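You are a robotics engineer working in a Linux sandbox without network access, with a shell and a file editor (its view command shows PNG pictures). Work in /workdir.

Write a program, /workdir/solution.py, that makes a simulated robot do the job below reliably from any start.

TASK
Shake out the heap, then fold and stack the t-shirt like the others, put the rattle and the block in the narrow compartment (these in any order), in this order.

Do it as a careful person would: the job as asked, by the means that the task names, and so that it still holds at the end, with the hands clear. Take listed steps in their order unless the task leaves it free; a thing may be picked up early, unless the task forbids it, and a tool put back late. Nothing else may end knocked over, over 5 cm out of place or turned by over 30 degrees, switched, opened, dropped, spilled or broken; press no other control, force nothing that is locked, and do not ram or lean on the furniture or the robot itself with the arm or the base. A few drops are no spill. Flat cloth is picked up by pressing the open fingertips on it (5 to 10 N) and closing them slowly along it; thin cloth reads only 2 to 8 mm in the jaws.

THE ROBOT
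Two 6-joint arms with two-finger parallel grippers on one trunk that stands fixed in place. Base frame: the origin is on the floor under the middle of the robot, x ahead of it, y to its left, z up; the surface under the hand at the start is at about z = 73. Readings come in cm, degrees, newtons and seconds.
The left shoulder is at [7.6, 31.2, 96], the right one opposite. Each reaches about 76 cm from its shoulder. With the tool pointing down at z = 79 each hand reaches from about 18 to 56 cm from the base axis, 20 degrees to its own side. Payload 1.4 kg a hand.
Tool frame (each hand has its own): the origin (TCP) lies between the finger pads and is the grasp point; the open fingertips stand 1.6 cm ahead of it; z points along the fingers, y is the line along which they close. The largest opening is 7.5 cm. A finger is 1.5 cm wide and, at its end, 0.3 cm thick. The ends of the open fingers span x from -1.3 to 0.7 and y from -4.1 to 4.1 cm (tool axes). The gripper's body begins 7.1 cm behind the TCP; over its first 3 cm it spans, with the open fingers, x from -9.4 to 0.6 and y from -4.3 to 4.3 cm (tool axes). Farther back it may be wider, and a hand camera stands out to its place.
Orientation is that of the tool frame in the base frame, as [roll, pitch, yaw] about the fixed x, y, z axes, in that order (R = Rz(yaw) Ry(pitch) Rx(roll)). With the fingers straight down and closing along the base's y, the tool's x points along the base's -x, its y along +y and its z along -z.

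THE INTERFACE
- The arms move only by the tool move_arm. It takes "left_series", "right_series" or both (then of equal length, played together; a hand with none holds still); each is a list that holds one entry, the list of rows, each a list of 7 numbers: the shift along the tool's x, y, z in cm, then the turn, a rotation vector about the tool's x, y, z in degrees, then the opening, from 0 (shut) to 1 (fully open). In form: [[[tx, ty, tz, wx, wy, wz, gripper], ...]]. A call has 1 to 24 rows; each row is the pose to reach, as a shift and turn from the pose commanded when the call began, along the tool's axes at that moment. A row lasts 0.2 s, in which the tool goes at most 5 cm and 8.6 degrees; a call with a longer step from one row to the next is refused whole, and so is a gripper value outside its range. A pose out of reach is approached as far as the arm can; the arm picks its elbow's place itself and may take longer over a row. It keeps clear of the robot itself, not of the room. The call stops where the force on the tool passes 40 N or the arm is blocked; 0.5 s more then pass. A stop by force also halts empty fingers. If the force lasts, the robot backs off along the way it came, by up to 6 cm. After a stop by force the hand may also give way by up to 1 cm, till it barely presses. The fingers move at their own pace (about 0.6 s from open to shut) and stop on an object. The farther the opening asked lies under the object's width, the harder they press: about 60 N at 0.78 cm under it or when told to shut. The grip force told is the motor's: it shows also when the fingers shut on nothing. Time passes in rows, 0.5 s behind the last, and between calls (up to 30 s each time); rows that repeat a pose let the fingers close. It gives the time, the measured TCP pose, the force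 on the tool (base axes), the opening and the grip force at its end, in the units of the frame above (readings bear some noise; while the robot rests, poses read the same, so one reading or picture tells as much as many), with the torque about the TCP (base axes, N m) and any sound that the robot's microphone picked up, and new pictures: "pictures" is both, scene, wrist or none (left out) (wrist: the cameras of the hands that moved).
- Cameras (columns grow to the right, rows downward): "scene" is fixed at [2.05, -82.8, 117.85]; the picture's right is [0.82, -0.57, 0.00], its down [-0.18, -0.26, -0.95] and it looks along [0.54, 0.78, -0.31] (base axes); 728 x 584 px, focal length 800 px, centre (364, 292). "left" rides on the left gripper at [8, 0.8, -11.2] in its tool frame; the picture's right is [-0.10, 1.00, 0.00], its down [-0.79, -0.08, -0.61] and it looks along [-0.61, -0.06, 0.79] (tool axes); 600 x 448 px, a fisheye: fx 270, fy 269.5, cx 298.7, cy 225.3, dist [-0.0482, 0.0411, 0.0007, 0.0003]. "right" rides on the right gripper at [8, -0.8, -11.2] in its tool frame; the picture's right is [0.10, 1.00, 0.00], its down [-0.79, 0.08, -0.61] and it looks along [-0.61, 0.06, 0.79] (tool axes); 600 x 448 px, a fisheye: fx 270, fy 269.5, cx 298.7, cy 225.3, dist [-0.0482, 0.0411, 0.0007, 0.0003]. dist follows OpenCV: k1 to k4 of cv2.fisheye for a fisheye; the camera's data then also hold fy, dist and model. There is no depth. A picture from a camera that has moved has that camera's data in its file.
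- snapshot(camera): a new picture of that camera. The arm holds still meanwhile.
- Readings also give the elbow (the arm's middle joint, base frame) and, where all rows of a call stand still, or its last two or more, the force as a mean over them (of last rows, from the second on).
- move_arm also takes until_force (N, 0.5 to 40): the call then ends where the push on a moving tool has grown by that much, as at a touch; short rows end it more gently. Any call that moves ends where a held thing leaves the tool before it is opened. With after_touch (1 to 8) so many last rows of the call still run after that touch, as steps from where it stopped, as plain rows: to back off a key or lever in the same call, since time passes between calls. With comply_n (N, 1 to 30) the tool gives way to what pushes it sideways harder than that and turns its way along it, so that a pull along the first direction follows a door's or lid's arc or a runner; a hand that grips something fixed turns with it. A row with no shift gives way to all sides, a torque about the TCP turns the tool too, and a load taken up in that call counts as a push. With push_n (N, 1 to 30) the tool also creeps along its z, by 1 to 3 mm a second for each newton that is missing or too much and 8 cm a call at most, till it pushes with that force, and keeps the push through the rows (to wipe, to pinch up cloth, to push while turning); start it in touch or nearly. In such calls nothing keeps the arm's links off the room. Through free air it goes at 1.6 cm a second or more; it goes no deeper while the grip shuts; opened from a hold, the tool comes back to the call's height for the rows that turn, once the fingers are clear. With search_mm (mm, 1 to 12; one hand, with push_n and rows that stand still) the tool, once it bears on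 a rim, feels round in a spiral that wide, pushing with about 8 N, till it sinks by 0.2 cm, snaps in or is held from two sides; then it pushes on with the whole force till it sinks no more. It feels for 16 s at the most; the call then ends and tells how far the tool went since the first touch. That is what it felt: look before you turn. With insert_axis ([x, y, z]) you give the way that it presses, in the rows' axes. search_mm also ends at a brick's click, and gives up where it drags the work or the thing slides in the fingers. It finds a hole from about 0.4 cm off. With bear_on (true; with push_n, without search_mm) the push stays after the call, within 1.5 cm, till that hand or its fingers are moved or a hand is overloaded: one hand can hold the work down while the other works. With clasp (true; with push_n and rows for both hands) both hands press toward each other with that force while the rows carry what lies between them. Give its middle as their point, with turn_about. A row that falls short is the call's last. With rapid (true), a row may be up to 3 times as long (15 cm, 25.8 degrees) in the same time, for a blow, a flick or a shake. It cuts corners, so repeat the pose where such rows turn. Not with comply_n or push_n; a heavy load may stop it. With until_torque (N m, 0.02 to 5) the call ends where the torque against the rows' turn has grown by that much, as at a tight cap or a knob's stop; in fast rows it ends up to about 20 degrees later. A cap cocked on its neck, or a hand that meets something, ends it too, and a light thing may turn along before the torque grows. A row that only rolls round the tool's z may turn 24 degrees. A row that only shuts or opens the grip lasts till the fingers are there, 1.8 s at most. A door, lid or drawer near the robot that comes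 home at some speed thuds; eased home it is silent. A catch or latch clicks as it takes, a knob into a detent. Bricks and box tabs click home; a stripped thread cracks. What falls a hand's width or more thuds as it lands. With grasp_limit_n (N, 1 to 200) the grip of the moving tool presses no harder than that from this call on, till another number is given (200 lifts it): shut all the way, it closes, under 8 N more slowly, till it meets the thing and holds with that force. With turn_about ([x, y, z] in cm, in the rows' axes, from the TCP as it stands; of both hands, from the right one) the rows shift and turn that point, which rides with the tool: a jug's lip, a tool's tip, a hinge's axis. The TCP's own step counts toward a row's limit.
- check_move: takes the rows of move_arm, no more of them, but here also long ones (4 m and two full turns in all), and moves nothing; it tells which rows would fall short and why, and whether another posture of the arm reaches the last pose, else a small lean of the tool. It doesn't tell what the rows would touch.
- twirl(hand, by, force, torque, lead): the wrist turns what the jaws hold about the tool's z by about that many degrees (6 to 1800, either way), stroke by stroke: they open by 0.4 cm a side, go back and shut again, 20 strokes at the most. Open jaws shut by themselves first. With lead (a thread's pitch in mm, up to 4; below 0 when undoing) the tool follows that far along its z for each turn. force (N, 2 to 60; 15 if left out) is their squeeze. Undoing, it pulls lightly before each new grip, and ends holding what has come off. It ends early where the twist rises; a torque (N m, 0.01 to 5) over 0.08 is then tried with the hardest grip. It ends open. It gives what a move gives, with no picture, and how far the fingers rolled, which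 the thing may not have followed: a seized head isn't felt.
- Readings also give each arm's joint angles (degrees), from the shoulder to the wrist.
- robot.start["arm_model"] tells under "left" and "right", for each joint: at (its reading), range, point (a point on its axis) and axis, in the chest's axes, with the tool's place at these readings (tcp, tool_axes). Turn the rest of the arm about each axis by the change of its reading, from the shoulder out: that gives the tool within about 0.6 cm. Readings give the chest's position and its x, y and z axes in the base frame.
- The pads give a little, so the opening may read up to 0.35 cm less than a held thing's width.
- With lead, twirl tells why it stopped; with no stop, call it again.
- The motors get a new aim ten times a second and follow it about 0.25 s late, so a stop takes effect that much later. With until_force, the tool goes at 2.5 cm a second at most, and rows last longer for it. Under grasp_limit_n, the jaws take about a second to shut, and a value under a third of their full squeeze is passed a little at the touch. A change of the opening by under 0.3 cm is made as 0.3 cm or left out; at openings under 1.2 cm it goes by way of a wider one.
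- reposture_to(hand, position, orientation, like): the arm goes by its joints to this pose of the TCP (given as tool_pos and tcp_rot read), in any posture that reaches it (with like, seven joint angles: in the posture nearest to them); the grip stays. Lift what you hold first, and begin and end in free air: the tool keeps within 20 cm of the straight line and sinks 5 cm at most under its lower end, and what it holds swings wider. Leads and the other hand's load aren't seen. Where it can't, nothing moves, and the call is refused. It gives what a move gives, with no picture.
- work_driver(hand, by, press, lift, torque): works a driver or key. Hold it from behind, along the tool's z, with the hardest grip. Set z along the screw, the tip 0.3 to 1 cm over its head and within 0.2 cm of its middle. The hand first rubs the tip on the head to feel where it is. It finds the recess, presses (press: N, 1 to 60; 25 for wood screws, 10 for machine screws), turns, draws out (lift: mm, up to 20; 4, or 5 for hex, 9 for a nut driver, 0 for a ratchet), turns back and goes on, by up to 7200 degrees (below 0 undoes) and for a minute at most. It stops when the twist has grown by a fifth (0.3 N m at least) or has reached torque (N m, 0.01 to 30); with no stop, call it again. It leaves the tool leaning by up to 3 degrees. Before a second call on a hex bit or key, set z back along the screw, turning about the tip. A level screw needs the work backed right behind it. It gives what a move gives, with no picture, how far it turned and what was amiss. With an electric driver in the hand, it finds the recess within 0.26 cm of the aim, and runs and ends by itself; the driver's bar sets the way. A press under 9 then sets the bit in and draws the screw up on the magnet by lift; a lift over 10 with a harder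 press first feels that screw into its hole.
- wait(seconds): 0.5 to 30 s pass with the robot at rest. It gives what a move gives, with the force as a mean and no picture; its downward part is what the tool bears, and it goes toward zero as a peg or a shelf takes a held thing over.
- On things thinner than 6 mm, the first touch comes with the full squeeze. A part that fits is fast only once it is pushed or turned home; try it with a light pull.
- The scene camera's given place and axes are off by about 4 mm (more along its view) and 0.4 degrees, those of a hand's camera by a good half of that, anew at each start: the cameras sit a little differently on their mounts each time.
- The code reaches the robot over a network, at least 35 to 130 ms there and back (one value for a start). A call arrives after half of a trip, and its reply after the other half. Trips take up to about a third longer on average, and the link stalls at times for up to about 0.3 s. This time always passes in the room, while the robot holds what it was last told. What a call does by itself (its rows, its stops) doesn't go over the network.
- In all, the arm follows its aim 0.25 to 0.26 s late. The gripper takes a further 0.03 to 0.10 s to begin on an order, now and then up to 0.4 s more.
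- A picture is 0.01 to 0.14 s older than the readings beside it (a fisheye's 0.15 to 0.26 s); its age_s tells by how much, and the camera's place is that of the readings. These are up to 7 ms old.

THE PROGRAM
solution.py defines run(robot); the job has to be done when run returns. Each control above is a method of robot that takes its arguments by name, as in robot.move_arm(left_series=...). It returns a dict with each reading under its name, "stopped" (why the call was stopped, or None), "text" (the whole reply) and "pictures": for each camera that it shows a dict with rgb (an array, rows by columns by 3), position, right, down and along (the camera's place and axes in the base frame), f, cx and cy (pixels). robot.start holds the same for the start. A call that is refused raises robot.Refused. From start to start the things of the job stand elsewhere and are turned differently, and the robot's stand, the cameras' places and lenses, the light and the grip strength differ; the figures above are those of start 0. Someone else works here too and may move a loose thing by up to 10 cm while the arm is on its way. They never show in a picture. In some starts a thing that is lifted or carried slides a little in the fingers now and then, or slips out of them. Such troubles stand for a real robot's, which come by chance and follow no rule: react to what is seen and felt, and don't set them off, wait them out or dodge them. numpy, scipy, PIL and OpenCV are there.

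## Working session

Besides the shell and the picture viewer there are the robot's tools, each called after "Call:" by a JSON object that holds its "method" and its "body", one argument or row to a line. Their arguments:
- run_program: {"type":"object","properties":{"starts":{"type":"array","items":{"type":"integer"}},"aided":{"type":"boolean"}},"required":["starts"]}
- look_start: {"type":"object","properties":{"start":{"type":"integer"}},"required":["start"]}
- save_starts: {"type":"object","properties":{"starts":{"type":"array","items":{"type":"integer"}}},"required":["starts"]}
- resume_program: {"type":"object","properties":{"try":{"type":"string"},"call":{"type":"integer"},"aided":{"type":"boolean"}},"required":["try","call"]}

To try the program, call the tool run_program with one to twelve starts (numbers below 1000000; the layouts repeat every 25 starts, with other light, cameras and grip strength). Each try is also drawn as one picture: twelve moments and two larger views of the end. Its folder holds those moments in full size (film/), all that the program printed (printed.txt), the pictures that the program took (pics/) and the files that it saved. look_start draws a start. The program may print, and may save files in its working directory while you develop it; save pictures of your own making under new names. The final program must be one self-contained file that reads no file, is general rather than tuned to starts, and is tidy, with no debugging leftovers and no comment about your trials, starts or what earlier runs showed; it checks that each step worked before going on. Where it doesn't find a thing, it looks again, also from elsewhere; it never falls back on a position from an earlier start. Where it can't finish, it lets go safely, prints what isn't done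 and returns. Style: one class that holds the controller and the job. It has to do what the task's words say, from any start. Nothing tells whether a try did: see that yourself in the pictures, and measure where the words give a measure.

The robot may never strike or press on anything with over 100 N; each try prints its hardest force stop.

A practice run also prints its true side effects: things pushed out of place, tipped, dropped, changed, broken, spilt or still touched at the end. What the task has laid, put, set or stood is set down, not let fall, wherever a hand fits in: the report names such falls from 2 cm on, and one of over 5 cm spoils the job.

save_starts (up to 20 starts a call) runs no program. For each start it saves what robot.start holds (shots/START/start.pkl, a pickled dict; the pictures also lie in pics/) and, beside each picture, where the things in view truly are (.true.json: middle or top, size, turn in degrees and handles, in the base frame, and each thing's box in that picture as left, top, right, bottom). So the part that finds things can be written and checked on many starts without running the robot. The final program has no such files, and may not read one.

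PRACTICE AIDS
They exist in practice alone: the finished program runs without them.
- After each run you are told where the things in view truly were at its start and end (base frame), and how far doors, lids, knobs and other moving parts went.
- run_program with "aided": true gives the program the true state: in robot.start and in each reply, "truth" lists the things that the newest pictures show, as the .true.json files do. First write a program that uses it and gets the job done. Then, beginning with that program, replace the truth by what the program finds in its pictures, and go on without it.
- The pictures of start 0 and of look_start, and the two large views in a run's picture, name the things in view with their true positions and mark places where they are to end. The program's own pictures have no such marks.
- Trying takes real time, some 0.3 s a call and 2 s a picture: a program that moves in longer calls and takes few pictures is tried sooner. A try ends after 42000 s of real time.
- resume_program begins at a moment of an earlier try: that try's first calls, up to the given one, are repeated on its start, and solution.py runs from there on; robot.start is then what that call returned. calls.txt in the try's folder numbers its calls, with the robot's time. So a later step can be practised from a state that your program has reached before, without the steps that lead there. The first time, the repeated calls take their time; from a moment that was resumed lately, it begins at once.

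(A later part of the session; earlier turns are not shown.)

Call:
{"method": "run_program", "body": {
  "starts": [2,27,52,77,102,127,22,47],
  "aided": true
}}

```text
start 2: the program ran to its end; ended at 45 s after 24 calls; force stops 0; side effects: none; picture: runs/008_start2/film.png
truly, at the start (base frame, cm): green baby t-shirt middle [39.7, -12.9, 75.3], its own corners (two of the hem, then the upper outer ends) [[30.6, -12.1, 73.2], [35.5, -19.8, 74.5], [42.3, -23.0, 74.1], [39.4, -2.2, 73.1]], the middle of its top edge [48.9, -19.4, 74.5], 24% lying open; rattle middle [43.2, 22.1, 74.6], turned -107.0 degrees; narrow compartment top [50.3, -52.3, 73.6], turned -85.0 degrees; block middle [32.3, 22.9, 74.9], turned 173.0 degrees; folded baby t-shirt middle [32.7, -54.1, 76.6], turned -84.0 degrees; folded baby t-shirt middle [33.2, -53.3, 74.6], turned -87.0 degrees; wooden gift tray middle [37.5, -53.3, 74.3], turned -85.0 degrees
truly, at the end (base frame, cm): green baby t-shirt middle [47.9, -23.2, 74.8], its own corners (two of the hem, then the upper outer ends) [[52.2, -29.5, 77.7], [26.3, -24.9, 74.9], [47.4, -35.2, 73.1], [48.1, -10.0, 73.6]], the middle of its top edge [57.4, -26.6, 73.5], 34% lying open; rattle middle [43.2, 22.1, 74.6], turned -107.0 degrees; narrow compartment top [50.3, -52.3, 73.6], turned -85.0 degrees; block middle [32.3, 22.9, 74.9], turned 173.0 degrees
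truly, parts that move: light switch rocker turns from -7 (shut) to 7 (open) degrees: -7 at the start, -7 to -7 on the way, -7 at the end

start 27: the program ran to its end; ended at 49 s after 24 calls; force stops 1, the hardest at 40 N; side effects: none; picture: runs/008_start27/film.png
truly, at the start (base frame, cm): green baby t-shirt middle [39.7, -12.9, 75.3], its own corners (two of the hem, then the upper outer ends) [[30.6, -12.1, 73.2], [35.5, -19.8, 74.5], [42.3, -23.0, 74.1], [39.4, -2.2, 73.1]], the middle of its top edge [48.9, -19.4, 74.5], 24% lying open; rattle middle [43.2, 22.1, 74.6], turned -107.0 degrees; narrow compartment top [50.3, -52.3, 73.6], turned -85.0 degrees; block middle [32.3, 22.9, 74.9], turned 173.0 degrees; folded baby t-shirt middle [32.7, -54.1, 76.6], turned -84.0 degrees; folded baby t-shirt middle [33.2, -53.3, 74.6], turned -87.0 degrees; wooden gift tray middle [37.5, -53.3, 74.3], turned -85.0 degrees
truly, at the end (base frame, cm): green baby t-shirt middle [44.7, -9.4, 73.4], its own corners (two of the hem, then the upper outer ends) [[24.3, 5.1, 73.6], [24.9, -23.2, 74.1], [55.3, -24.8, 73.1], [54.6, 6.5, 73.1]], the middle of its top edge [62.3, -9.7, 73.2], 93% lying open; rattle middle [43.2, 22.1, 74.6], turned -107.0 degrees; narrow compartment top [50.3, -52.3, 73.6], turned -85.0 degrees; block middle [32.3, 22.9, 74.9], turned 173.0 degrees
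truly, parts that move: light switch rocker turns from -7 (shut) to 7 (open) degrees: -7 at the start, -7 to -7 on the way, -7 at the end

start 52: the program ran to its end; ended at 46 s after 24 calls; force stops 0; side effects: none; picture: runs/008_start52/film.png
truly, at the start (base frame, cm): green baby t-shirt middle [39.7, -12.9, 75.3], its own corners (two of the hem, then the upper outer ends) [[30.6, -12.1, 73.2], [35.5, -19.8, 74.5], [42.3, -23.0, 74.1], [39.4, -2.2, 73.1]], the middle of its top edge [48.9, -19.4, 74.5], 24% lying open; rattle middle [43.2, 22.1, 74.6], turned -107.0 degrees; narrow compartment top [50.3, -52.3, 73.6], turned -85.0 degrees; block middle [32.3, 22.9, 74.9], turned 173.0 degrees; folded baby t-shirt middle [32.7, -54.1, 76.6], turned -84.0 degrees; folded baby t-shirt middle [33.2, -53.3, 74.6], turned -87.0 degrees; wooden gift tray middle [37.5, -53.3, 74.3], turned -85.0 degrees
truly, at the end (base frame, cm): green baby t-shirt middle [47.5, -21.4, 74.1], its own corners (two of the hem, then the upper outer ends) [[47.0, -18.1, 74.9], [27.4, -24.0, 75.1], [47.0, -25.6, 73.1], [53.5, -11.0, 73.1]], the middle of its top edge [59.4, -31.6, 73.8], 49% lying open; rattle middle [43.2, 22.1, 74.6], turned -107.0 degrees; narrow compartment top [50.3, -52.3, 73.6], turned -85.0 degrees; block middle [32.3, 22.9, 74.9], turned 173.0 degrees
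truly, parts that move: light switch rocker turns from -7 (shut) to 7 (open) degrees: -7 at the start, -7 to -7 on the way, -7 at the end

start 77: the program ran to its end; ended at 49 s after 24 calls; force stops 1, the hardest at 40 N; side effects: none; picture: runs/008_start77/film.png
truly, at the start (base frame, cm): green baby t-shirt middle [39.7, -12.9, 75.3], its own corners (two of the hem, then the upper outer ends) [[30.6, -12.1, 73.2], [35.5, -19.8, 74.5], [42.3, -23.0, 74.1], [39.4, -2.2, 73.1]], the middle of its top edge [48.9, -19.3, 74.5], 24% lying open; rattle middle [43.2, 22.1, 74.6], turned -107.0 degrees; narrow compartment top [50.3, -52.2, 73.6], turned -85.0 degrees; block middle [32.3, 22.9, 74.9], turned 173.0 degrees
truly, at the end (base frame, cm): green baby t-shirt middle [44.2, -9.4, 73.5], its own corners (two of the hem, then the upper outer ends) [[24.3, 5.1, 73.2], [24.8, -23.8, 73.8], [55.2, -25.4, 73.1], [53.0, 8.3, 73.1]], the middle of its top edge [59.3, -10.0, 73.2], 91% lying open; rattle middle [43.2, 22.1, 74.6], turned -107.0 degrees; narrow compartment top [50.3, -52.2, 73.6], turned -85.0 degrees; block middle [32.3, 22.9, 74.9], turned 173.0 degrees
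truly, parts that move: light switch rocker turns from -7 (shut) to 7 (open) degrees: -7 at the start, -7 to -7 on the way, -7 at the end

start 102: the program ran to its end; ended at 44 s after 24 calls; force stops 0; side effects: none; picture: runs/008_start102/film.png
truly, at the start (base frame, cm): green baby t-shirt middle [39.7, -12.9, 75.3], its own corners (two of the hem, then the upper outer ends) [[30.6, -12.1, 73.2], [35.5, -19.8, 74.5], [42.3, -23.0, 74.1], [39.4, -2.2, 73.1]], the middle of its top edge [48.9, -19.4, 74.5], 24% lying open; rattle middle [43.2, 22.1, 74.6], turned -107.0 degrees; narrow compartment top [50.3, -52.3, 73.6], turned -85.0 degrees; block middle [32.3, 22.9, 74.9], turned 173.0 degrees
truly, at the end (base frame, cm): green baby t-shirt middle [40.6, -9.1, 73.4], its own corners (two of the hem, then the upper outer ends) [[28.1, 3.8, 75.0], [27.5, -22.5, 74.0], [50.4, -30.7, 73.7], [49.8, 12.6, 73.6]], the middle of its top edge [57.6, -9.5, 73.2], 88% lying open; rattle middle [43.2, 22.1, 74.6], turned -107.0 degrees; narrow compartment top [50.3, -52.3, 73.6], turned -85.0 degrees; block middle [32.3, 22.9, 74.9], turned 173.0 degrees
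truly, parts that move: light switch rocker turns from -7 (shut) to 7 (open) degrees: -7 at the start, -7 to -7 on the way, -7 at the end

start 127: the program ran to its end; ended at 45 s after 24 calls; force stops 0; side effects: none; picture: runs/008_start127/film.png
truly, at the start (base frame, cm): green baby t-shirt middle [39.7, -12.9, 75.3], its own corners (two of the hem, then the upper outer ends) [[30.6, -12.1, 73.2], [35.5, -19.8, 74.5], [42.3, -23.0, 74.1], [39.4, -2.2, 73.1]], the middle of its top edge [48.9, -19.4, 74.5], 24% lying open; rattle middle [43.2, 22.1, 74.6], turned -107.0 degrees; narrow compartment top [50.3, -52.3, 73.6], turned -85.0 degrees; block middle [32.3, 22.9, 74.9], turned 173.0 degrees; folded baby t-shirt middle [32.7, -54.1, 76.6], turned -84.0 degrees; folded baby t-shirt middle [33.2, -53.3, 74.6], turned -87.0 degrees; wooden gift tray middle [37.5, -53.3, 74.3], turned -85.0 degrees
truly, at the end (base frame, cm): green baby t-shirt middle [48.7, 3.5, 74.5], its own corners (two of the hem, then the upper outer ends) [[24.9, 5.7, 73.6], [49.3, 0.9, 73.1], [51.0, -2.4, 73.1], [49.3, 4.6, 73.1]], the middle of its top edge [63.5, 8.6, 73.7], 37% lying open; rattle middle [43.2, 22.1, 74.6], turned -107.0 degrees; narrow compartment top [50.3, -52.3, 73.6], turned -85.0 degrees; block middle [32.3, 22.9, 74.9], turned 173.0 degrees
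truly, parts that move: light switch rocker turns from -7 (shut) to 7 (open) degrees: -7 at the start, -7 to -7 on the way, -7 at the end

start 22: the program ran to its end; ended at 49 s after 24 calls; force stops 0; side effects: none; picture: runs/008_start22/film.png
truly, at the start (base frame, cm): green baby t-shirt middle [47.1, -4.9, 75.3], its own corners (two of the hem, then the upper outer ends) [[38.0, -4.9, 73.2], [43.6, -12.1, 74.5], [50.6, -14.7, 74.1], [45.9, 5.8, 73.1]], the middle of its top edge [56.8, -10.5, 74.5], 24% lying open; rattle middle [40.8, 39.3, 74.6], turned -101.0 degrees; narrow compartment top [65.1, -43.4, 73.6], turned -87.0 degrees; block middle [38.9, 22.0, 74.9], turned -47.0 degrees; folded baby t-shirt middle [47.4, -44.8, 76.6], turned -86.0 degrees; folded baby t-shirt middle [48.0, -44.1, 74.6], turned -88.0 degrees
truly, at the end (base frame, cm): green baby t-shirt middle [46.0, -1.1, 73.5], its own corners (two of the hem, then the upper outer ends) [[61.1, 15.6, 73.2], [62.9, -13.9, 73.2], [39.5, -24.6, 73.5], [44.8, 19.4, 73.3]], the middle of its top edge [49.0, -3.6, 73.6], 68% lying open; rattle middle [40.8, 39.3, 74.6], turned -101.0 degrees; narrow compartment top [65.1, -43.4, 73.6], turned -87.0 degrees; block middle [38.9, 24.3, 74.9], turned -50.0 degrees
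truly, parts that move: light switch rocker turns from -7 (shut) to 7 (open) degrees: -7 at the start, -7 to -7 on the way, -7 at the end

start 47: the program ran to its end; ended at 47 s after 24 calls; force stops 0; side effects: none; picture: runs/008_start47/film.png
truly, at the start (base frame, cm): green baby t-shirt middle [47.1, -4.9, 75.3], its own corners (two of the hem, then the upper outer ends) [[38.0, -4.8, 73.2], [43.6, -12.1, 74.5], [50.6, -14.7, 74.1], [45.9, 5.8, 73.1]], the middle of its top edge [56.9, -10.5, 74.5], 24% lying open; rattle middle [40.7, 39.3, 74.6], turned -101.0 degrees; narrow compartment top [65.1, -43.3, 73.6], turned -87.0 degrees; block middle [38.9, 22.0, 74.9], turned -47.0 degrees
truly, at the end (base frame, cm): green baby t-shirt middle [48.1, -5.4, 73.5], its own corners (two of the hem, then the upper outer ends) [[28.6, 8.3, 73.5], [29.4, -19.3, 74.5], [54.3, -20.5, 73.1], [56.7, 11.0, 73.1]], the middle of its top edge [65.6, -5.7, 73.2], 90% lying open; rattle middle [40.7, 39.3, 74.6], turned -101.0 degrees; narrow compartment top [65.1, -43.8, 73.6], turned -87.0 degrees; block middle [38.9, 22.0, 74.9], turned -47.0 degrees
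truly, parts that move: light switch rocker turns from -7 (shut) to 7 (open) degrees: -7 at the start, -7 to -7 on the way, -7 at the end
```

```bash
cd /workdir/dev; for d in ../runs/008*; do echo $d $(stat -c %y $d/solution.py $d/log.pkl | cut -c12-19); grep -E "gap|!!|Error|shirt" $d/dbg.txt | cut -c1-150; done; ls ../runs/008_start2/pics/*.png | xargs -n1 basename | tr '\n' ' '
```

```text
../runs/008_start102 06:20:11 06:27:41
gap 40 39.56018832108867
gap 43 42.44057728165346
gap 46 44.530547941834264
    shirt [[59.8, 10.0, 79.5], [58.9, -18.3, 78.1], [60.8, -29.8, 102.7], [61.2, 15.2, 99.9]] neck [62.8, -8.0, 93.0] open 0.19 top 105.4 {'centre': [
    shirt [[54.1, 10.3, 73.2], [56.5, -19.1, 73.3], [34.5, -30.2, 73.5], [39.5, 13.4, 73.7]] neck [44.8, -9.3, 73.6] open 0.66 top 75.4 {'centre': [40
    shirt [[61.8, 4.2, 114.1], [61.5, -22.4, 113.3], [62.3, -24.2, 81.5], [60.8, 6.5, 83.0]] neck [59.3, -8.8, 76.9] open 0.18 top 114.8 {'centre': [5
gap 27.20335457255226
    shirt [[28.1, 3.8, 75.0], [27.5, -22.5, 74.0], [50.4, -30.7, 73.7], [49.8, 12.6, 73.6]] neck [57.6, -9.5, 73.2] open 0.88 top 75.9 {'centre': [40.
../runs/008_start127 06:20:36 06:28:55
gap 40 39.81044335347197
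gap 43 42.6101431586424
gap 46 44.70140489962257
    shirt [[27.2, 9.2, 79.3], [27.7, -19.1, 78.6], [27.1, -30.3, 102.4], [27.4, 15.2, 98.9]] neck [27.5, -8.2, 92.3] open 0.14 top 105.4 {'centre': [2
    shirt [[30.5, 9.9, 73.2], [29.8, -19.5, 74.0], [53.8, -29.2, 73.3], [52.4, 15.0, 73.2]] neck [45.2, -8.0, 73.2] open 0.7 top 75.3 {'centre': [46.9
    shirt [[59.3, 5.0, 111.1], [57.0, 0.7, 88.6], [54.2, 0.8, 73.1], [55.7, 3.2, 84.9]] neck [67.0, 5.3, 76.7] open 0.12 top 114.3 {'centre': [61.3, 2
gap 27.48818655349967
    shirt [[24.9, 5.7, 73.6], [49.3, 0.9, 73.1], [51.0, -2.4, 73.1], [49.3, 4.6, 73.1]] neck [63.5, 8.6, 73.7] open 0.37 top 77.8 {'centre': [48.7, 3.
../runs/008_start2 06:20:08 06:28:31
gap 40 39.67115198730685
gap 43 42.57010453358084
gap 46 44.78037963215587
    shirt [[59.6, 9.6, 79.0], [59.2, -18.9, 78.0], [60.7, -29.9, 102.9], [61.0, 15.1, 100.3]] neck [63.2, -8.1, 93.3] open 0.19 top 105.5 {'centre': [
    shirt [[54.6, 10.4, 73.2], [57.2, -19.2, 73.6], [34.7, -30.3, 73.6], [39.8, 13.7, 73.8]] neck [44.2, -9.2, 73.6] open 0.67 top 75.2 {'centre': [40
    shirt [[67.9, -28.9, 86.2], [60.2, -23.3, 111.6], [65.4, -25.5, 89.0], [48.8, -10.1, 73.6]] neck [57.0, -27.6, 75.3] open 0.23 top 111.6 {'centre'
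gap 27.26192399666612
    shirt [[52.2, -29.5, 77.7], [26.3, -24.9, 74.9], [47.4, -35.2, 73.1], [48.1, -10.0, 73.6]] neck [57.4, -26.6, 73.5] open 0.34 top 78.9 {'centre': 
../runs/008_start22 06:20:12 06:27:11
gap 40 39.63085792662076
gap 43 42.52108770951185
gap 46 44.59009531274855
    shirt [[63.0, 14.5, 79.2], [62.6, -13.9, 77.5], [64.7, -25.5, 103.5], [66.7, 19.7, 101.2]] neck [66.2, -3.5, 93.9] open 0.2 top 105.9 {'centre': [
    shirt [[59.4, 15.3, 73.2], [62.0, -13.9, 73.6], [39.3, -25.2, 73.5], [43.8, 18.7, 73.2]] neck [47.9, -4.0, 73.6] open 0.67 top 75.2 {'centre': [45
    shirt [[61.1, 15.6, 73.2], [62.9, -13.9, 73.2], [39.5, -24.6, 73.5], [44.8, 19.4, 73.3]] neck [49.0, -3.6, 73.6] open 0.68 top 75.1 {'centre': [46
gap 27.58048766791479
    shirt [[61.1, 15.6, 73.2], [62.9, -13.9, 73.2], [39.5, -24.6, 73.5], [44.8, 19.4, 73.3]] neck [49.0, -3.6, 73.6] open 0.68 top 75.1 {'centre': [46
../runs/008_start27 06:20:12 06:28:38
gap 40 39.750157232393434
gap 43 42.650473619879065
gap 46 44.79004576912151
    shirt [[27.3, 9.2, 79.3], [27.8, -18.9, 78.4], [27.0, -30.5, 102.6], [27.5, 14.9, 98.6]] neck [27.4, -8.5, 92.0] open 0.13 top 105.1 {'centre': [2
    shirt [[30.1, 10.2, 73.2], [29.9, -19.6, 73.8], [53.9, -28.5, 73.3], [51.2, 15.4, 73.7]] neck [44.9, -7.9, 73.2] open 0.69 top 74.9 {'centre': [46
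   !! stops so far 1, the hardest at 40 N
   !! stops so far 1, the hardest at 40 N
   !! stops so far 1, the hardest at 40 N
   !! stops so far 1, the hardest at 40 N
   !! stops so far 1, the hardest at 40 N
    shirt [[59.3, 3.5, 111.4], [59.8, -22.3, 110.9], [60.2, -23.9, 83.4], [59.6, 5.7, 85.0]] neck [61.2, -8.6, 78.3] open 0.17 top 114.3 {'centre': [6
gap 26.82032251856789
   !! stops so far 1, the hardest at 40 N
   !! stops so far 1, the hardest at 40 N
   !! stops so far 1, the hardest at 40 N
   !! stops so far 1, the hardest at 40 N
    shirt [[24.3, 5.1, 73.6], [24.9, -23.2, 74.1], [55.3, -24.8, 73.1], [54.6, 6.5, 73.1]] neck [62.3, -9.7, 73.2] open 0.93 top 75.6 {'centre': [44.7
../runs/008_start47 06:20:09 06:27:51
gap 40 39.79466044584374
gap 43 42.563695798179936
gap 46 44.490504604915415
    shirt [[31.0, 13.3, 79.1], [31.5, -14.6, 78.0], [30.8, -26.3, 102.9], [33.3, 19.0, 98.5]] neck [32.8, -4.3, 92.0] open 0.15 top 105.3 {'centre': [
    shirt [[34.2, 14.1, 73.2], [33.6, -15.0, 74.0], [57.7, -24.6, 73.1], [54.5, 18.8, 73.1]] neck [47.9, -3.9, 73.2] open 0.68 top 75.3 {'centre': [50
    shirt [[63.5, 7.4, 111.9], [63.0, -18.0, 112.4], [63.2, -19.3, 85.9], [63.5, 11.8, 86.4]] neck [64.1, -5.6, 79.8] open 0.16 top 114.8 {'centre': [
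gap 26.75028597977973
    shirt [[28.6, 8.3, 73.5], [29.4, -19.3, 74.5], [54.3, -20.5, 73.1], [56.7, 11.0, 73.1]] neck [65.6, -5.7, 73.2] open 0.9 top 76.8 {'centre': [48.1
../runs/008_start52 06:20:33 06:28:40
gap 40 39.81039813917967
gap 43 42.590234796253476
gap 46 44.4403656600618
    shirt [[58.2, 9.2, 79.4], [58.0, -18.9, 78.3], [60.7, -29.9, 103.0], [61.4, 15.1, 99.0]] neck [63.5, -8.3, 93.2] open 0.24 top 105.7 {'centre': [6
    shirt [[54.8, 10.1, 73.2], [57.8, -19.2, 73.2], [34.3, -30.2, 73.7], [39.5, 13.3, 73.9]] neck [44.7, -9.4, 73.6] open 0.67 top 75.1 {'centre': [40
    shirt [[64.4, -26.0, 87.8], [61.6, -23.0, 111.3], [54.6, -24.7, 81.0], [53.7, -10.9, 73.5]] neck [62.6, -30.1, 74.3] open 0.18 top 112.9 {'centre'
gap 27.330856188564603
    shirt [[47.0, -18.1, 74.9], [27.4, -24.0, 75.1], [47.0, -25.6, 73.1], [53.5, -11.0, 73.1]] neck [59.4, -31.6, 73.8] open 0.49 top 76.9 {'centre': 
../runs/008_start77 06:20:10 06:29:13
gap 40 39.550369151248134
gap 43 42.55076380043018
gap 46 44.49230382886461
    shirt [[26.7, 9.0, 79.5], [27.2, -19.1, 78.4], [26.7, -30.5, 102.8], [27.4, 14.4, 97.6]] neck [28.5, -9.0, 92.2] open 0.14 top 105.5 {'centre': [2
    shirt [[30.8, 9.8, 73.2], [29.5, -19.7, 73.7], [54.2, -29.8, 73.4], [50.3, 13.9, 73.2]] neck [46.1, -9.0, 73.2] open 0.69 top 75.5 {'centre': [46.
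   !! stops so far 1, the hardest at 40 N
   !! stops so far 1, the hardest at 40 N
   !! left hand out of reach, approached as far as the arm can row 5 (row 5: the arm would meet the other arm; short by 2.6 cm and 2.0 degrees)
   !! stops so far 1, the hardest at 40 N
   !! stops so far 1, the hardest at 40 N
   !! stops so far 1, the hardest at 40 N
    shirt [[60.3, 5.5, 111.8], [60.3, -23.2, 111.9], [60.1, -24.0, 80.8], [65.5, 6.5, 83.5]] neck [59.8, -8.2, 76.6] open 0.14 top 113.6 {'centre': [6
gap 27.23335087718733
   !! stops so far 1, the hardest at 40 N
   !! stops so far 1, the hardest at 40 N
   !! stops so far 1, the hardest at 40 N
   !! stops so far 1, the hardest at 40 N
    shirt [[24.3, 5.1, 73.2], [24.8, -23.8, 73.8], [55.2, -25.4, 73.1], [53.0, 8.3, 73.1]] neck [59.3, -10.0, 73.2] open 0.91 top 76.3 {'centre': [44.
000_left.png 000_right.png 000_scene.png 012_scene.png 013_scene.png 016_left.png 016_right.png 016_scene.png 018_left.png 018_right.png 019_left.png 019_right.png 023_left.png 023_right.png 023_scene.png 024_scene.png 027_left.png 027_right.png 027_scene.png 
```

```bash
cd /workdir && ls && ls dev runs && cat dev/base.py
```

```text
dev
pics
runs
shots
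solution.py
start0
dev:
base.py
cam.py
dry.py
e1.py
e2.py
e3.py
e4.py
k1.py
multi.py
show.py
t1.py
t2.py

runs:
003_start7
004_start7
005_start7
006_start12
006_start22
007_start11
007_start12
007_start14
007_start17
007_start2
007_start22
007_start5
007_start7
008_start102
008_start127
008_start2
008_start22
008_start27
008_start47
008_start52
008_start77
import time, pickle, os, builtins, traceback
def print(*a, **k):
    if os.environ.get("DRY"): return builtins.print(*a, **k)
    with open("dbg.txt", "a") as f: builtins.print(*a, file=f, **k)
START = int(os.environ.get("DRY") or (os.getcwd().split("start") + ["0"])[1].split("_")[0].split("/")[0])
import cv2
import numpy as np
from scipy.spatial.transform import Rotation as Rot

HANDS = ("left", "right")
DOWN = np.diag([-1.0, 1.0, -1.0])

def rz(a): return Rot.from_euler("z", a, degrees=True).as_matrix()
def ry(a): return Rot.from_euler("y", a, degrees=True).as_matrix()
def rx(a): return Rot.from_euler("x", a, degrees=True).as_matrix()
def tool(yaw=0.0, lean=0.0, spin=0.0):
    """Fingers down, leaning by `lean` toward the heading `yaw`, spun about themselves (ccw seen from above)."""
    return rz(yaw) @ ry(-lean) @ rz(spin) @ DOWN

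SIDE = {"left": 1.0, "right": -1.0}
Q_LO = np.array([-145.0, -85, 5, -86, -85, -116]); Q_HI = np.array([145.0, 115, 172, 86, 85, 116])
def root(h): return np.array([6.0, 30.0 * SIDE[h], 96.0])
def heading(h, p): return np.degrees(np.arctan2(p[1] - root(h)[1], p[0] - root(h)[0]))
def fk(h, q):
    A = rz(q[0]); p = root(h) + A @ [2.0, 0, 0]
    A = A @ ry(q[1]); p = p + A @ [0, 0, 26.4]
    A = A @ ry(q[2] - 90); p = p + A @ [24.5, 0, 6.0]
    A = A @ ry(q[3] - 90); p = p + A @ [0, 0, -7.4]
    R = A @ rx(q[4]) @ rz(q[5]) @ DOWN
    return p + R @ [4.4, 0, 16.63], R
def ik(h, p, R):
    w = np.asarray(p, float) - R @ [4.4, 0, 16.63] - root(h)
    yaw = np.degrees(np.arctan2(w[1], w[0]))
    M = rz(-yaw) @ R @ DOWN
    pitch = np.arctan2(M[0, 2], M[2, 2]); roll = np.degrees(np.arcsin(np.clip(-M[1, 2], -1, 1))); spin = np.degrees(np.arctan2(M[1, 0], M[1, 1]))
    r = np.hypot(w[0], w[1]) - 2 + 7.4 * np.sin(pitch); z = w[2] + 7.4 * np.cos(pitch)
    a, b = 26.4, np.hypot(24.5, 6.0)
    c = (r * r + z * z - a * a - b * b) / (2 * a * b)
    if abs(c) > 0.975: return None
    bend = np.arccos(c)
    q2 = np.degrees(np.arctan2(r, z) - np.arctan2(b * np.sin(bend), a + b * c))
    q3 = np.degrees(bend + np.arctan2(6.0, 24.5))
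    q = np.array([yaw, q2, q3, (np.degrees(pitch) - q2 - q3 + 360) % 360 - 180, roll, spin])
    return q if np.all(q >= Q_LO) and np.all(q <= Q_HI) else None

class Base:
    def __init__(self, robot):
        self.robot = robot
        self.now = robot.start
        self.cmd = {h: self.pose(h) for h in HANDS}
        self.grip = {h: 1.0 if self.now[h + "_grip_width"] > 3 else 0.0 for h in HANDS}
        self.log = []
        self.t0 = time.time()
        self.rec("start", self.now)

    def rec(self, tag, r):
        self.log.append(dict(tag=tag, r=r, cmd=dict(self.cmd), t=time.time() - self.t0))
        print(len(self.log) - 1, tag, "wall %.1f" % (time.time() - self.t0), "clock", r.get("clock"), "stop", r.get("stopped"))

    def save(self):
        pickle.dump(self.log, open("log.pkl", "wb"))

    def pose(self, h):
        return (np.array(self.now[h + "_tool_pos"], float), Rot.from_euler("xyz", self.now[h + "_tcp_rot"], degrees=True).as_matrix())

    def play(self, paths, tag="move", **kw):
        n = len(next(iter(paths.values())))
        pics = kw.pop("pictures", None)
        for h, path in paths.items():
            bad = [i for i, (p, R, g) in enumerate(path) if ik(h, p, R) is None]
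            if bad: print("   IK fails", h, bad, "of", n)
        for a in range(0, n, 24):
            args = dict(kw)
            for h, path in paths.items():
                p0, R0 = self.cmd[h]
                args[h + "_series"] = [[[*map(float, R0.T @ (p - p0)), *map(float, Rot.from_matrix(R0.T @ R).as_rotvec(degrees=True)), float(g)] for p, R, g in path[a:a + 24]]]
            if pics and a + 24 >= n: args["pictures"] = pics
            self.now = self.robot.move_arm(**args)
            for h, path in paths.items():
                p, R, g = path[a:a + 24][-1]
                self.cmd[h] = (p, R); self.grip[h] = g
                if self.now["stopped"]: self.cmd[h] = (self.pose(h)[0], R)
                if any("out of reach" in k for k in self.now): self.cmd[h] = self.pose(h)
            known = ("_tool_pos", "_tcp_rot", "force", "torque", "_grip_width", "joint angles", "_elbow", "chest", "joints allow", "stopped", "text", "clock", "truth", "pictures")
            for k, v in self.now.items():
                if not any(x in k for x in known): print("   !!", k, v)
            self.rec(tag, self.now)
            for h in paths:
                p, R = self.pose(h)
                print("   ", h, np.round(p, 1), "err", np.round(p - self.cmd[h][0], 2), np.round(Rot.from_matrix(R @ self.cmd[h][1].T).as_rotvec(degrees=True), 1), "F", self.now[h + "_force"], "w", self.now[h + "_grip_width"], self.now[h + "_grip_force"], self.now[h + "_joint angles"])
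            if self.now["stopped"]: break
        return self.now

    def go(self, step=4.0, turn=8.0, hold=0, tag="go", **kw):
        goals = {h: kw.pop(h) for h in HANDS if h in kw}
        n = 1; seg = {}
        for h, (p, R, g) in goals.items():
            p0, R0 = self.cmd[h]
            p = p0 if p is None else np.array(p, float); R = R0 if R is None else R; g = self.grip[h] if g is None else g
            w = Rot.from_matrix(R @ R0.T).as_rotvec()
            n = max(n, int(np.ceil(np.linalg.norm(p - p0) / step)), int(np.ceil(np.degrees(np.linalg.norm(w)) / turn)))
            seg[h] = (p0, R0, p, w, g)
        ts = list(np.arange(1, n + 1) / n) + [1.0] * hold
        return self.play({h: [(p0 + (p - p0) * t, Rot.from_rotvec(w * t).as_matrix() @ R0, g) for t in ts] for h, (p0, R0, p, w, g) in seg.items()}, tag=tag, **kw)

    def joints(self, h):
        q = self.now[h + "_joint angles"]; s = SIDE[h]
        return np.array([-s * q[0], q[1], q[3], q[4], s * (q[5] - 90), s * q[6]])

    def swing(self, hold=0, tag="swing", step=4.5, turn=8.0, **kw):
        goals = {h: kw.pop(h) for h in HANDS if h in kw}
        seg = {}
        for h, (p, R, g) in goals.items():
            q0 = ik(h, *self.cmd[h])
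            q0 = np.clip(self.joints(h), Q_LO, Q_HI) if q0 is None else q0
            q1 = ik(h, p, R); assert q1 is not None, (h, p)
            seg[h] = (q0, q1, self.grip[h] if g is None else g)
        for n in range(1, 200):
            paths = {h: [(*fk(h, q0 + (q1 - q0) * t), g) for t in np.arange(1, n + 1) / n] for h, (q0, q1, g) in seg.items()}
            if all(np.linalg.norm(a[0] - b[0]) < step and np.degrees(Rot.from_matrix(a[1] @ b[1].T).magnitude()) < turn for h, P in paths.items() for a, b in zip([self.cmd[h]] + P, P)): break
        return self.play({h: P + P[-1:] * hold for h, P in paths.items()}, tag=tag, **kw)

    def snap(self, cam, tag="snap"):
        r = self.robot.snapshot(camera=cam)
        self.rec(tag, r)
        return r

    def shirt(self, r=None):
        for e in reversed(self.log):
            for t in (e["r"].get("truth") or []):
                if "green" in t["name"]: return t

    def orient(self, h, p, yaw, leans=range(0, 91, 5), extra=()):
        """Least lean that reaches p with the fingers' plane of symmetry facing `yaw`."""
        hd = heading(h, p)
        for lean in leans:
            R = tool(hd, lean, (yaw - hd + 180) % 360 - 180)
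            if all(ik(h, np.array(p, float) + d, R) is not None for d in [np.zeros(3), *extra]): return R
        raise RuntimeError(("no reach", h, p, yaw))

    def show(self):
        s = self.shirt(); print("    shirt", s["own_corners"], "neck", s["neck"], "open", s["lies_open"], "top", s["top_z"], {k: v for k, v in s.items() if k not in ("own_corners", "neck", "lies_open", "top_z", "name")})

    def aim(self, h, eye, target, spin=0, g=1.0, pictures="wrist", **kw):
        """Put the hand camera near `eye` with `target` in the free half of its picture."""
        eye = np.array(eye, float)
        for dz in (0, -2, 2, -4, -6, -8, -10, -13, -16):
            e = eye + [0, 0, dz]; d = np.array(target) - e
            R = tool(np.degrees(np.arctan2(d[1], d[0])), np.degrees(np.arctan2(np.hypot(d[0], d[1]), -d[2])), spin) @ ry(10)
            p = e - R @ [8, 0, -11.2]
            if ik(h, p, R) is not None: break
        return self.swing(**{h: (p, R, g)}, hold=1, pictures=pictures, tag="look", **kw)

    def pinch(self, P, R, G, up=7, pictures=None, z=74.0):
        Z = np.array([0, 0, 1.0])
        # P: where the fingertips meet the table
        T = {h: np.array([P[h][0], P[h][1], z - 1.6]) - R[h] @ [-0.3, 0, 1.6] for h in P}
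        self.swing(**{h: (T[h] + up * Z, R[h], G[h]) for h in P}, tag="above")
        self.go(**{h: (T[h], R[h], G[h]) for h in P}, step=2, pictures=pictures, tag="down")
        self.go(**{h: (None, None, 0) for h in P}, pictures=pictures, tag="shut")

    def shake(self, hands, d, n=3):
        d = np.array(d, float)
        self.play({h: [(self.cmd[h][0] + d * k, self.cmd[h][1], 0) for k in [1, -1] * n + [0]] for h in hands}, rapid=True, tag="shake")

    def glide(self, ways, step=4.0, turn=8.0, hold=0, tag="glide", **kw):
        """ways: list of {hand: (p, R, g)}"""
        last = {h: self.cmd[h] for h in ways[0]}; paths = {h: [] for h in ways[0]}
        for way in ways:
            n = 1; seg = {}
            for h, (p, R, g) in way.items():
                p0, R0 = last[h]; p = np.array(p, float); w = Rot.from_matrix(R @ R0.T).as_rotvec()
                n = max(n, int(np.ceil(np.linalg.norm(p - p0) / step)), int(np.ceil(np.degrees(np.linalg.norm(w)) / turn)))
                seg[h] = (p0, R0, p, w, g); last[h] = (p, R)
            for h, (p0, R0, p, w, g) in seg.items():
                paths[h] += [(p0 + (p - p0) * t, Rot.from_rotvec(w * t).as_matrix() @ R0, g) for t in np.arange(1, n + 1) / n]
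        return self.play({h: P + P[-1:] * hold for h, P in paths.items()}, tag=tag, **kw)

    def pair(self, c, z, w, phi, yaws, g=0, least=0):
        out = {}
        for h in HANDS:
            p = np.array([c[0], c[1], z]) + rz(phi) @ [0, SIDE[h] * w / 2, 0]
            out[h] = (p, self.orient(h, p, yaws[h] + phi, leans=range(least, 91, 2), extra=[[0, 0, 2.0]] + ([[4.0, 0, 0], [-4.0, 0, 0]] if z > 105 else [])), g)
        return out

    def gap(self): return np.linalg.norm(self.pose("left")[0] - self.pose("right")[0])

    def view(self, c, pictures="wrist"):
        goals = {}
        for h in HANDS:
            eye = np.array([24, SIDE[h] * 19 + c[1] * .5, 123.0])
            for dz in range(0, -20, -2):
                e = eye + [0, 0, dz]; d = np.array([c[0], c[1], 73]) - e
                R = tool(np.degrees(np.arctan2(d[1], d[0])), np.degrees(np.arctan2(np.hypot(d[0], d[1]), -d[2])), 0) @ ry(10)
                p = e - R @ [8, 0, -11.2]
                if ik(h, p, R) is not None: break
            goals[h] = (p, R, 1.0)
        self.swing(**goals, hold=1, pictures=pictures, tag="view"); self.show()

Z = np.array([0, 0, 1.0]); X = [8 * Z, -2 * Z]
def ang(v): return np.degrees(np.arctan2(v[1], v[0]))
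def unit(v): return np.array(v) / np.linalg.norm(v)
def flat(v): return np.array([v[0], v[1], 0.0])
def run(robot):
    b = Base(robot)
    try: job(b)
    except Exception: print(traceback.format_exc()); builtins.print("EXC", traceback.format_exc()[-200:])
    finally: b.save()
```

```bash
cd /workdir && cat dev/e4.py && cat dev/cam.py && cat dev/multi.py && cat dev/show.py && cat dev/dry.py
```

```text
def open_by_cuffs(b, y0, x0, away):
    s = b.shirt(); c = flat(s["centre"]); nk = np.array(s["neck"])
    a = ang(nk - c) + 23
    s3 = c + rz(a) @ [-7.2, 6.8, 75]; s2 = c + rz(a) @ [4.0, -9.3, 75]
    b.pinch(dict(left=s3, right=s2), dict(left=b.orient("left", s3, a + 40, extra=X), right=tool(a + 85, 30)), dict(left=.45, right=.6))
    Y = dict(left=10, right=60)
    b.glide([b.pair([x0, y0], 95, 26, 0, Y), b.pair([x0, y0], 110, 36, 0, Y)])
    for w in (40, 43, 46):
        b.glide([b.pair([x0, y0], 110, w, 0, Y)]); print("gap", w, b.gap())
        if b.gap() < w - 1.2: break
    w = b.gap()
    b.glide([b.pair([x0, y0], 110, w - .5, 0, Y)])
    b.shake(HANDS, [4, 0, 0], n=2)
    k = 1 if away else -1
    b.glide([b.pair([x0 - k * 17, y0], 104, w, 0, Y)], hold=2, pictures="scene"); b.show()
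    b.glide([b.pair([x0 - k * 12, y0], 93, w, 0, Y), b.pair([x0 + k * 4, y0], 78, w, 0, Y), b.pair([x0 + k * 10, y0], 75.6, w, 0, Y)], step=3, pictures="scene")
    b.go(**{h: (None, None, .5) for h in HANDS})
    b.glide([b.pair([x0 + k * 10, y0], 78, w + 7, 0, Y, .5), b.pair([x0 + k * 10, y0], 86, w + 9, 0, Y, .5)])
    b.view([x0, y0], "both")

def open_by_hem(b, y0, x0, style):
    C = np.array(b.shirt()["own_corners"]); L, R_ = (C[0], C[1]) if C[0][1] > C[1][1] else (C[1], C[0])
    e = unit(flat(L - R_)); n = np.array([e[1], -e[0], 0]); phi = ang(n)
    inn = n * np.sign(n @ (np.array(b.shirt()["centre"]) - L))
    Y = {h: -SIDE[h] * (75, 0, 45)[style] for h in HANDS}
    d = ((1.8, 1.0), (1.0, 1.8), (1.3, 1.3))[style]
    P = dict(left=L - e * d[0] + inn * d[1] + 2 * Z, right=R_ + e * d[0] + inn * d[1] + 2 * Z)
    b.pinch(P, {h: b.orient(h, P[h], Y[h] + phi, extra=X, leans=range(10, 60, 2)) for h in HANDS}, dict(left=.45, right=.45), pictures="wrist")
    b.glide([b.pair((P["left"] + P["right"]) / 2 + inn * 6, 90, 22, phi / 2, Y), b.pair([x0 + 2, y0], 114, 24, 0, Y)])
    b.shake(HANDS, [4, 0, 0], n=2)
    b.glide([b.pair([x0 + 17, y0], 113, 27.5, 0, Y)], hold=2, pictures="both"); b.show(); print("gap", b.gap())
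    w = b.gap()
    b.glide([b.pair([x0 + 12, y0], 102, w, 0, Y), b.pair([x0 - 10, y0], 80, w, 0, Y), b.pair([x0 - 17, y0], 75.6, w, 0, Y)], step=3, pictures="scene")
    b.go(**{h: (None, None, .5) for h in HANDS})
    b.glide([b.pair([x0 - 18, y0], 78, w + 6, 0, Y, .5), b.pair([x0 - 16, y0], 88, w + 8, 0, Y, .5)])
    b.view([x0, y0], "both")

def job(b):
    v = START // 25
    y0, x0 = {2: (-9, 43), 22: (-5, 47), 12: (7, 46)}[START % 25]
    open_by_cuffs(b, y0, x0, v % 2)
    open_by_hem(b, y0, x0, v % 3)
import numpy as np, cv2
def camR(P): return np.array([P['right'],P['down'],P['along']],float).T
def project(P,X,R=None,t=None):
    R=camR(P) if R is None else R; t=P['position'] if t is None else t
    v=(np.asarray(X,float)-t)@R
    if 'dist' in P:
        r=np.hypot(v[...,0],v[...,1])+1e-9; th=np.arctan2(r,v[...,2]); k=P['dist']; t2=th*th
        d=th*(1+t2*(k[0]+t2*(k[1]+t2*(k[2]+t2*k[3]))))/r
        return np.stack([P['cx']+P['f']*d*v[...,0],P['cy']+P['fy']*d*v[...,1]],-1)
    z=np.maximum(v[...,2],1e-3)
    return np.stack([P['cx']+P['f']*v[...,0]/z,P['cy']+P['f']*v[...,1]/z],-1)
def rays(P,uv,R=None):
    R=camR(P) if R is None else R; uv=np.asarray(uv,float)
    x=(uv[...,0]-P['cx'])/P['f']; y=(uv[...,1]-P['cy'])/P.get('fy',P['f'])
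    if 'dist' in P:
        d=np.hypot(x,y)+1e-9; th=np.linspace(0,1.7,400);k=P['dist'];t2=th*th
        th=np.interp(d,th*(1+t2*(k[0]+t2*(k[1]+t2*(k[2]+t2*k[3])))),th)
        v=np.stack([x/d*np.sin(th),y/d*np.sin(th),np.cos(th)],-1)
    else:
        v=np.stack([x,y,np.ones_like(x)],-1); v/=np.linalg.norm(v,axis=-1,keepdims=True)
    return v@R.T
def top(P,z=73.3,x=(10,80),y=(-60,60),s=8,R=None,t=None):
    X,Y=np.meshgrid(np.arange(x[1],x[0],-1/s),np.arange(y[1],y[0],-1/s),indexing='ij')
    uv=project(P,np.stack([X,Y,np.full_like(X,z)],-1),R,t).astype(np.float32)
    return cv2.remap(P['rgb'],uv[...,0],uv[...,1],cv2.INTER_CUBIC)
import sys,glob,cv2,numpy as np,os
runs=sorted(glob.glob(f'/workdir/runs/{sys.argv[1]}*'),key=lambda r:int(r.split('start')[-1].split('_')[0]))
idx=eval(sys.argv[2]);W=1920//len(idx);H=int(W*.76);rows=[]
for run in runs:
    fs=sorted(glob.glob(f'{run}/pics/*.png'));row=[]
    for i in idx:
        try: f=fs[i]
        except IndexError: row.append(np.zeros((H,W,3),np.uint8));continue
        im=cv2.resize(cv2.imread(f),(W,H),interpolation=cv2.INTER_AREA);cv2.putText(im,run.split('start')[-1]+':'+os.path.basename(f)[:-4],(4,16),0,.5,(0,0,255),2);row.append(im)
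    rows.append(np.hstack(row))
cv2.imwrite('/tmp/v.png',np.vstack(rows))
import sys,glob,cv2,numpy as np,os
run=sorted(glob.glob(f'/workdir/runs/{sys.argv[1]}*'))[-1]
pat=sys.argv[2] if len(sys.argv)>2 else '*'
cols=int(sys.argv[3]) if len(sys.argv)>3 else 4
a=int(sys.argv[4]) if len(sys.argv)>4 else 1
b=int(sys.argv[5]) if len(sys.argv)>5 else 9999
W=int(sys.argv[6]) if len(sys.argv)>6 else 1920//cols
fs=[f for f in sorted(glob.glob(f'{run}/pics/*{pat}*.png')) if a<=int(os.path.basename(f).split('_')[0])<=b]
H=int(W*.78);ims=[]
for f in fs:
    im=cv2.resize(cv2.imread(f),(W,H),interpolation=cv2.INTER_AREA);cv2.putText(im,os.path.basename(f)[:-4],(4,18),0,.6,(0,0,255),2);ims.append(im)
while len(ims)%cols: ims.append(np.zeros((H,W,3),np.uint8))
cv2.imwrite('/tmp/v.png',np.vstack([np.hstack(ims[i:i+cols]) for i in range(0,len(ims),cols)]));print(run,len(fs))
"""Kinematic stand-in for the robot: checks rows and reach only."""
import sys, pickle, json, runpy, copy, os
import numpy as np
os.environ['DRY']=os.environ.get('DRY',sys.argv[1])
from base import *
class Fake:
    class Refused(Exception): pass
    def __init__(s, st):
        s.start = st; s.cur = dict(st); s.cur.pop("arm_model", 0); s.t = 0
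        s.p = {h: (np.array(st[h + "_tool_pos"]), Rot.from_euler("xyz", st[h + "_tcp_rot"], degrees=True).as_matrix()) for h in HANDS}
    def move_arm(s, **kw):
        k = 3 if kw.get("rapid") else 1
        for h in HANDS:
            if h + "_series" in kw:
                rows = np.array(kw[h + "_series"][0]); p0, R0 = s.p[h]; assert len(rows) <= 24
                for r in rows:
                    p, R = p0 + R0 @ r[:3], R0 @ Rot.from_rotvec(r[3:6], degrees=True).as_matrix()
                    assert np.linalg.norm(p - s.p[h][0]) <= 5 * k and np.degrees(Rot.from_matrix(R @ s.p[h][1].T).magnitude()) <= 8.6 * k, "step"
                    s.p[h] = (p, R)
                s.cur[h + "_tool_pos"] = list(p); s.cur[h + "_tcp_rot"] = list(Rot.from_matrix(R).as_euler("xyz", degrees=True))
                s.cur[h + "_grip_width"] = max(.4, 7.5 * r[6])
        s.t += .2 * len(rows) + .6; s.cur["clock"] = round(s.t, 1)
        return dict(s.cur)
    def snapshot(s, **k): return dict(s.cur)
    wait = snapshot
if len(sys.argv) > 2:
    import glob
    L = pickle.load(open(glob.glob(f"/workdir/runs/{sys.argv[1]}*")[0] + "/log.pkl", "rb")); st = dict(L[int(sys.argv[2])]["r"])
else:
    st = pickle.load(open(f"/workdir/shots/{int(sys.argv[1])%25}/start.pkl", "rb"))
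    st["truth"] = json.load(open(f"/workdir/shots/{int(sys.argv[1])%25}/pics/000_scene.true.json"))["things"]
os.chdir("/tmp")
runpy.run_path("/workdir/solution.py")["run"](Fake(st))
```

```bash
cd /workdir && ls runs/008_start27/pics | tr '\n' ' ' && cat > /tmp/m.py <<'E'
import sys,glob,cv2,numpy as np,os
runs=sorted(glob.glob(f'/workdir/runs/{sys.argv[1]}*'),key=lambda r:int(r.split('start')[-1].split('_')[0]))
sel=eval(sys.argv[3]) if len(sys.argv)>3 else None
if sel: runs=[r for r in runs if int(r.split('start')[-1].split('_')[0]) in sel]
idx=eval(sys.argv[2]);W=min(728,1920//len(idx));H=int(W*.76);rows=[]
for run in runs:
    fs=sorted(glob.glob(f'{run}/pics/*.png'));row=[]
    for i in idx:
        try: f=fs[i]
        except IndexError: row.append(np.zeros((H,W,3),np.uint8));continue
        im=cv2.resize(cv2.imread(f),(W,H),interpolation=cv2.INTER_AREA);cv2.putText(im,run.split('start')[-1]+':'+os.path.basename(f)[:-4],(4,16),0,.5,(0,0,255),2);row.append(im)
    rows.append(np.hstack(row))
cv2.imwrite('/tmp/v.png',np.vstack(rows))
E
cp /tmp/m.py dev/multi.py; python dev/multi.py 008 "[-6,-5,-4,-2,-1]" "[27,47,77,102]"
```

```text
000_left.json 000_left.png 000_right.json 000_right.png 000_scene.json 000_scene.png 012_scene.json 012_scene.png 013_scene.json 013_scene.png 016_left.json 016_left.png 016_right.json 016_right.png 016_scene.json 016_scene.png 018_left.json 018_left.png 018_right.json 018_right.png 019_left.json 019_left.png 019_right.json 019_right.png 023_left.json 023_left.png 023_right.json 023_right.png 023_scene.json 023_scene.png 024_scene.json 024_scene.png 027_left.json 027_left.png 027_right.json 027_right.png 027_scene.json 027_scene.png 
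```

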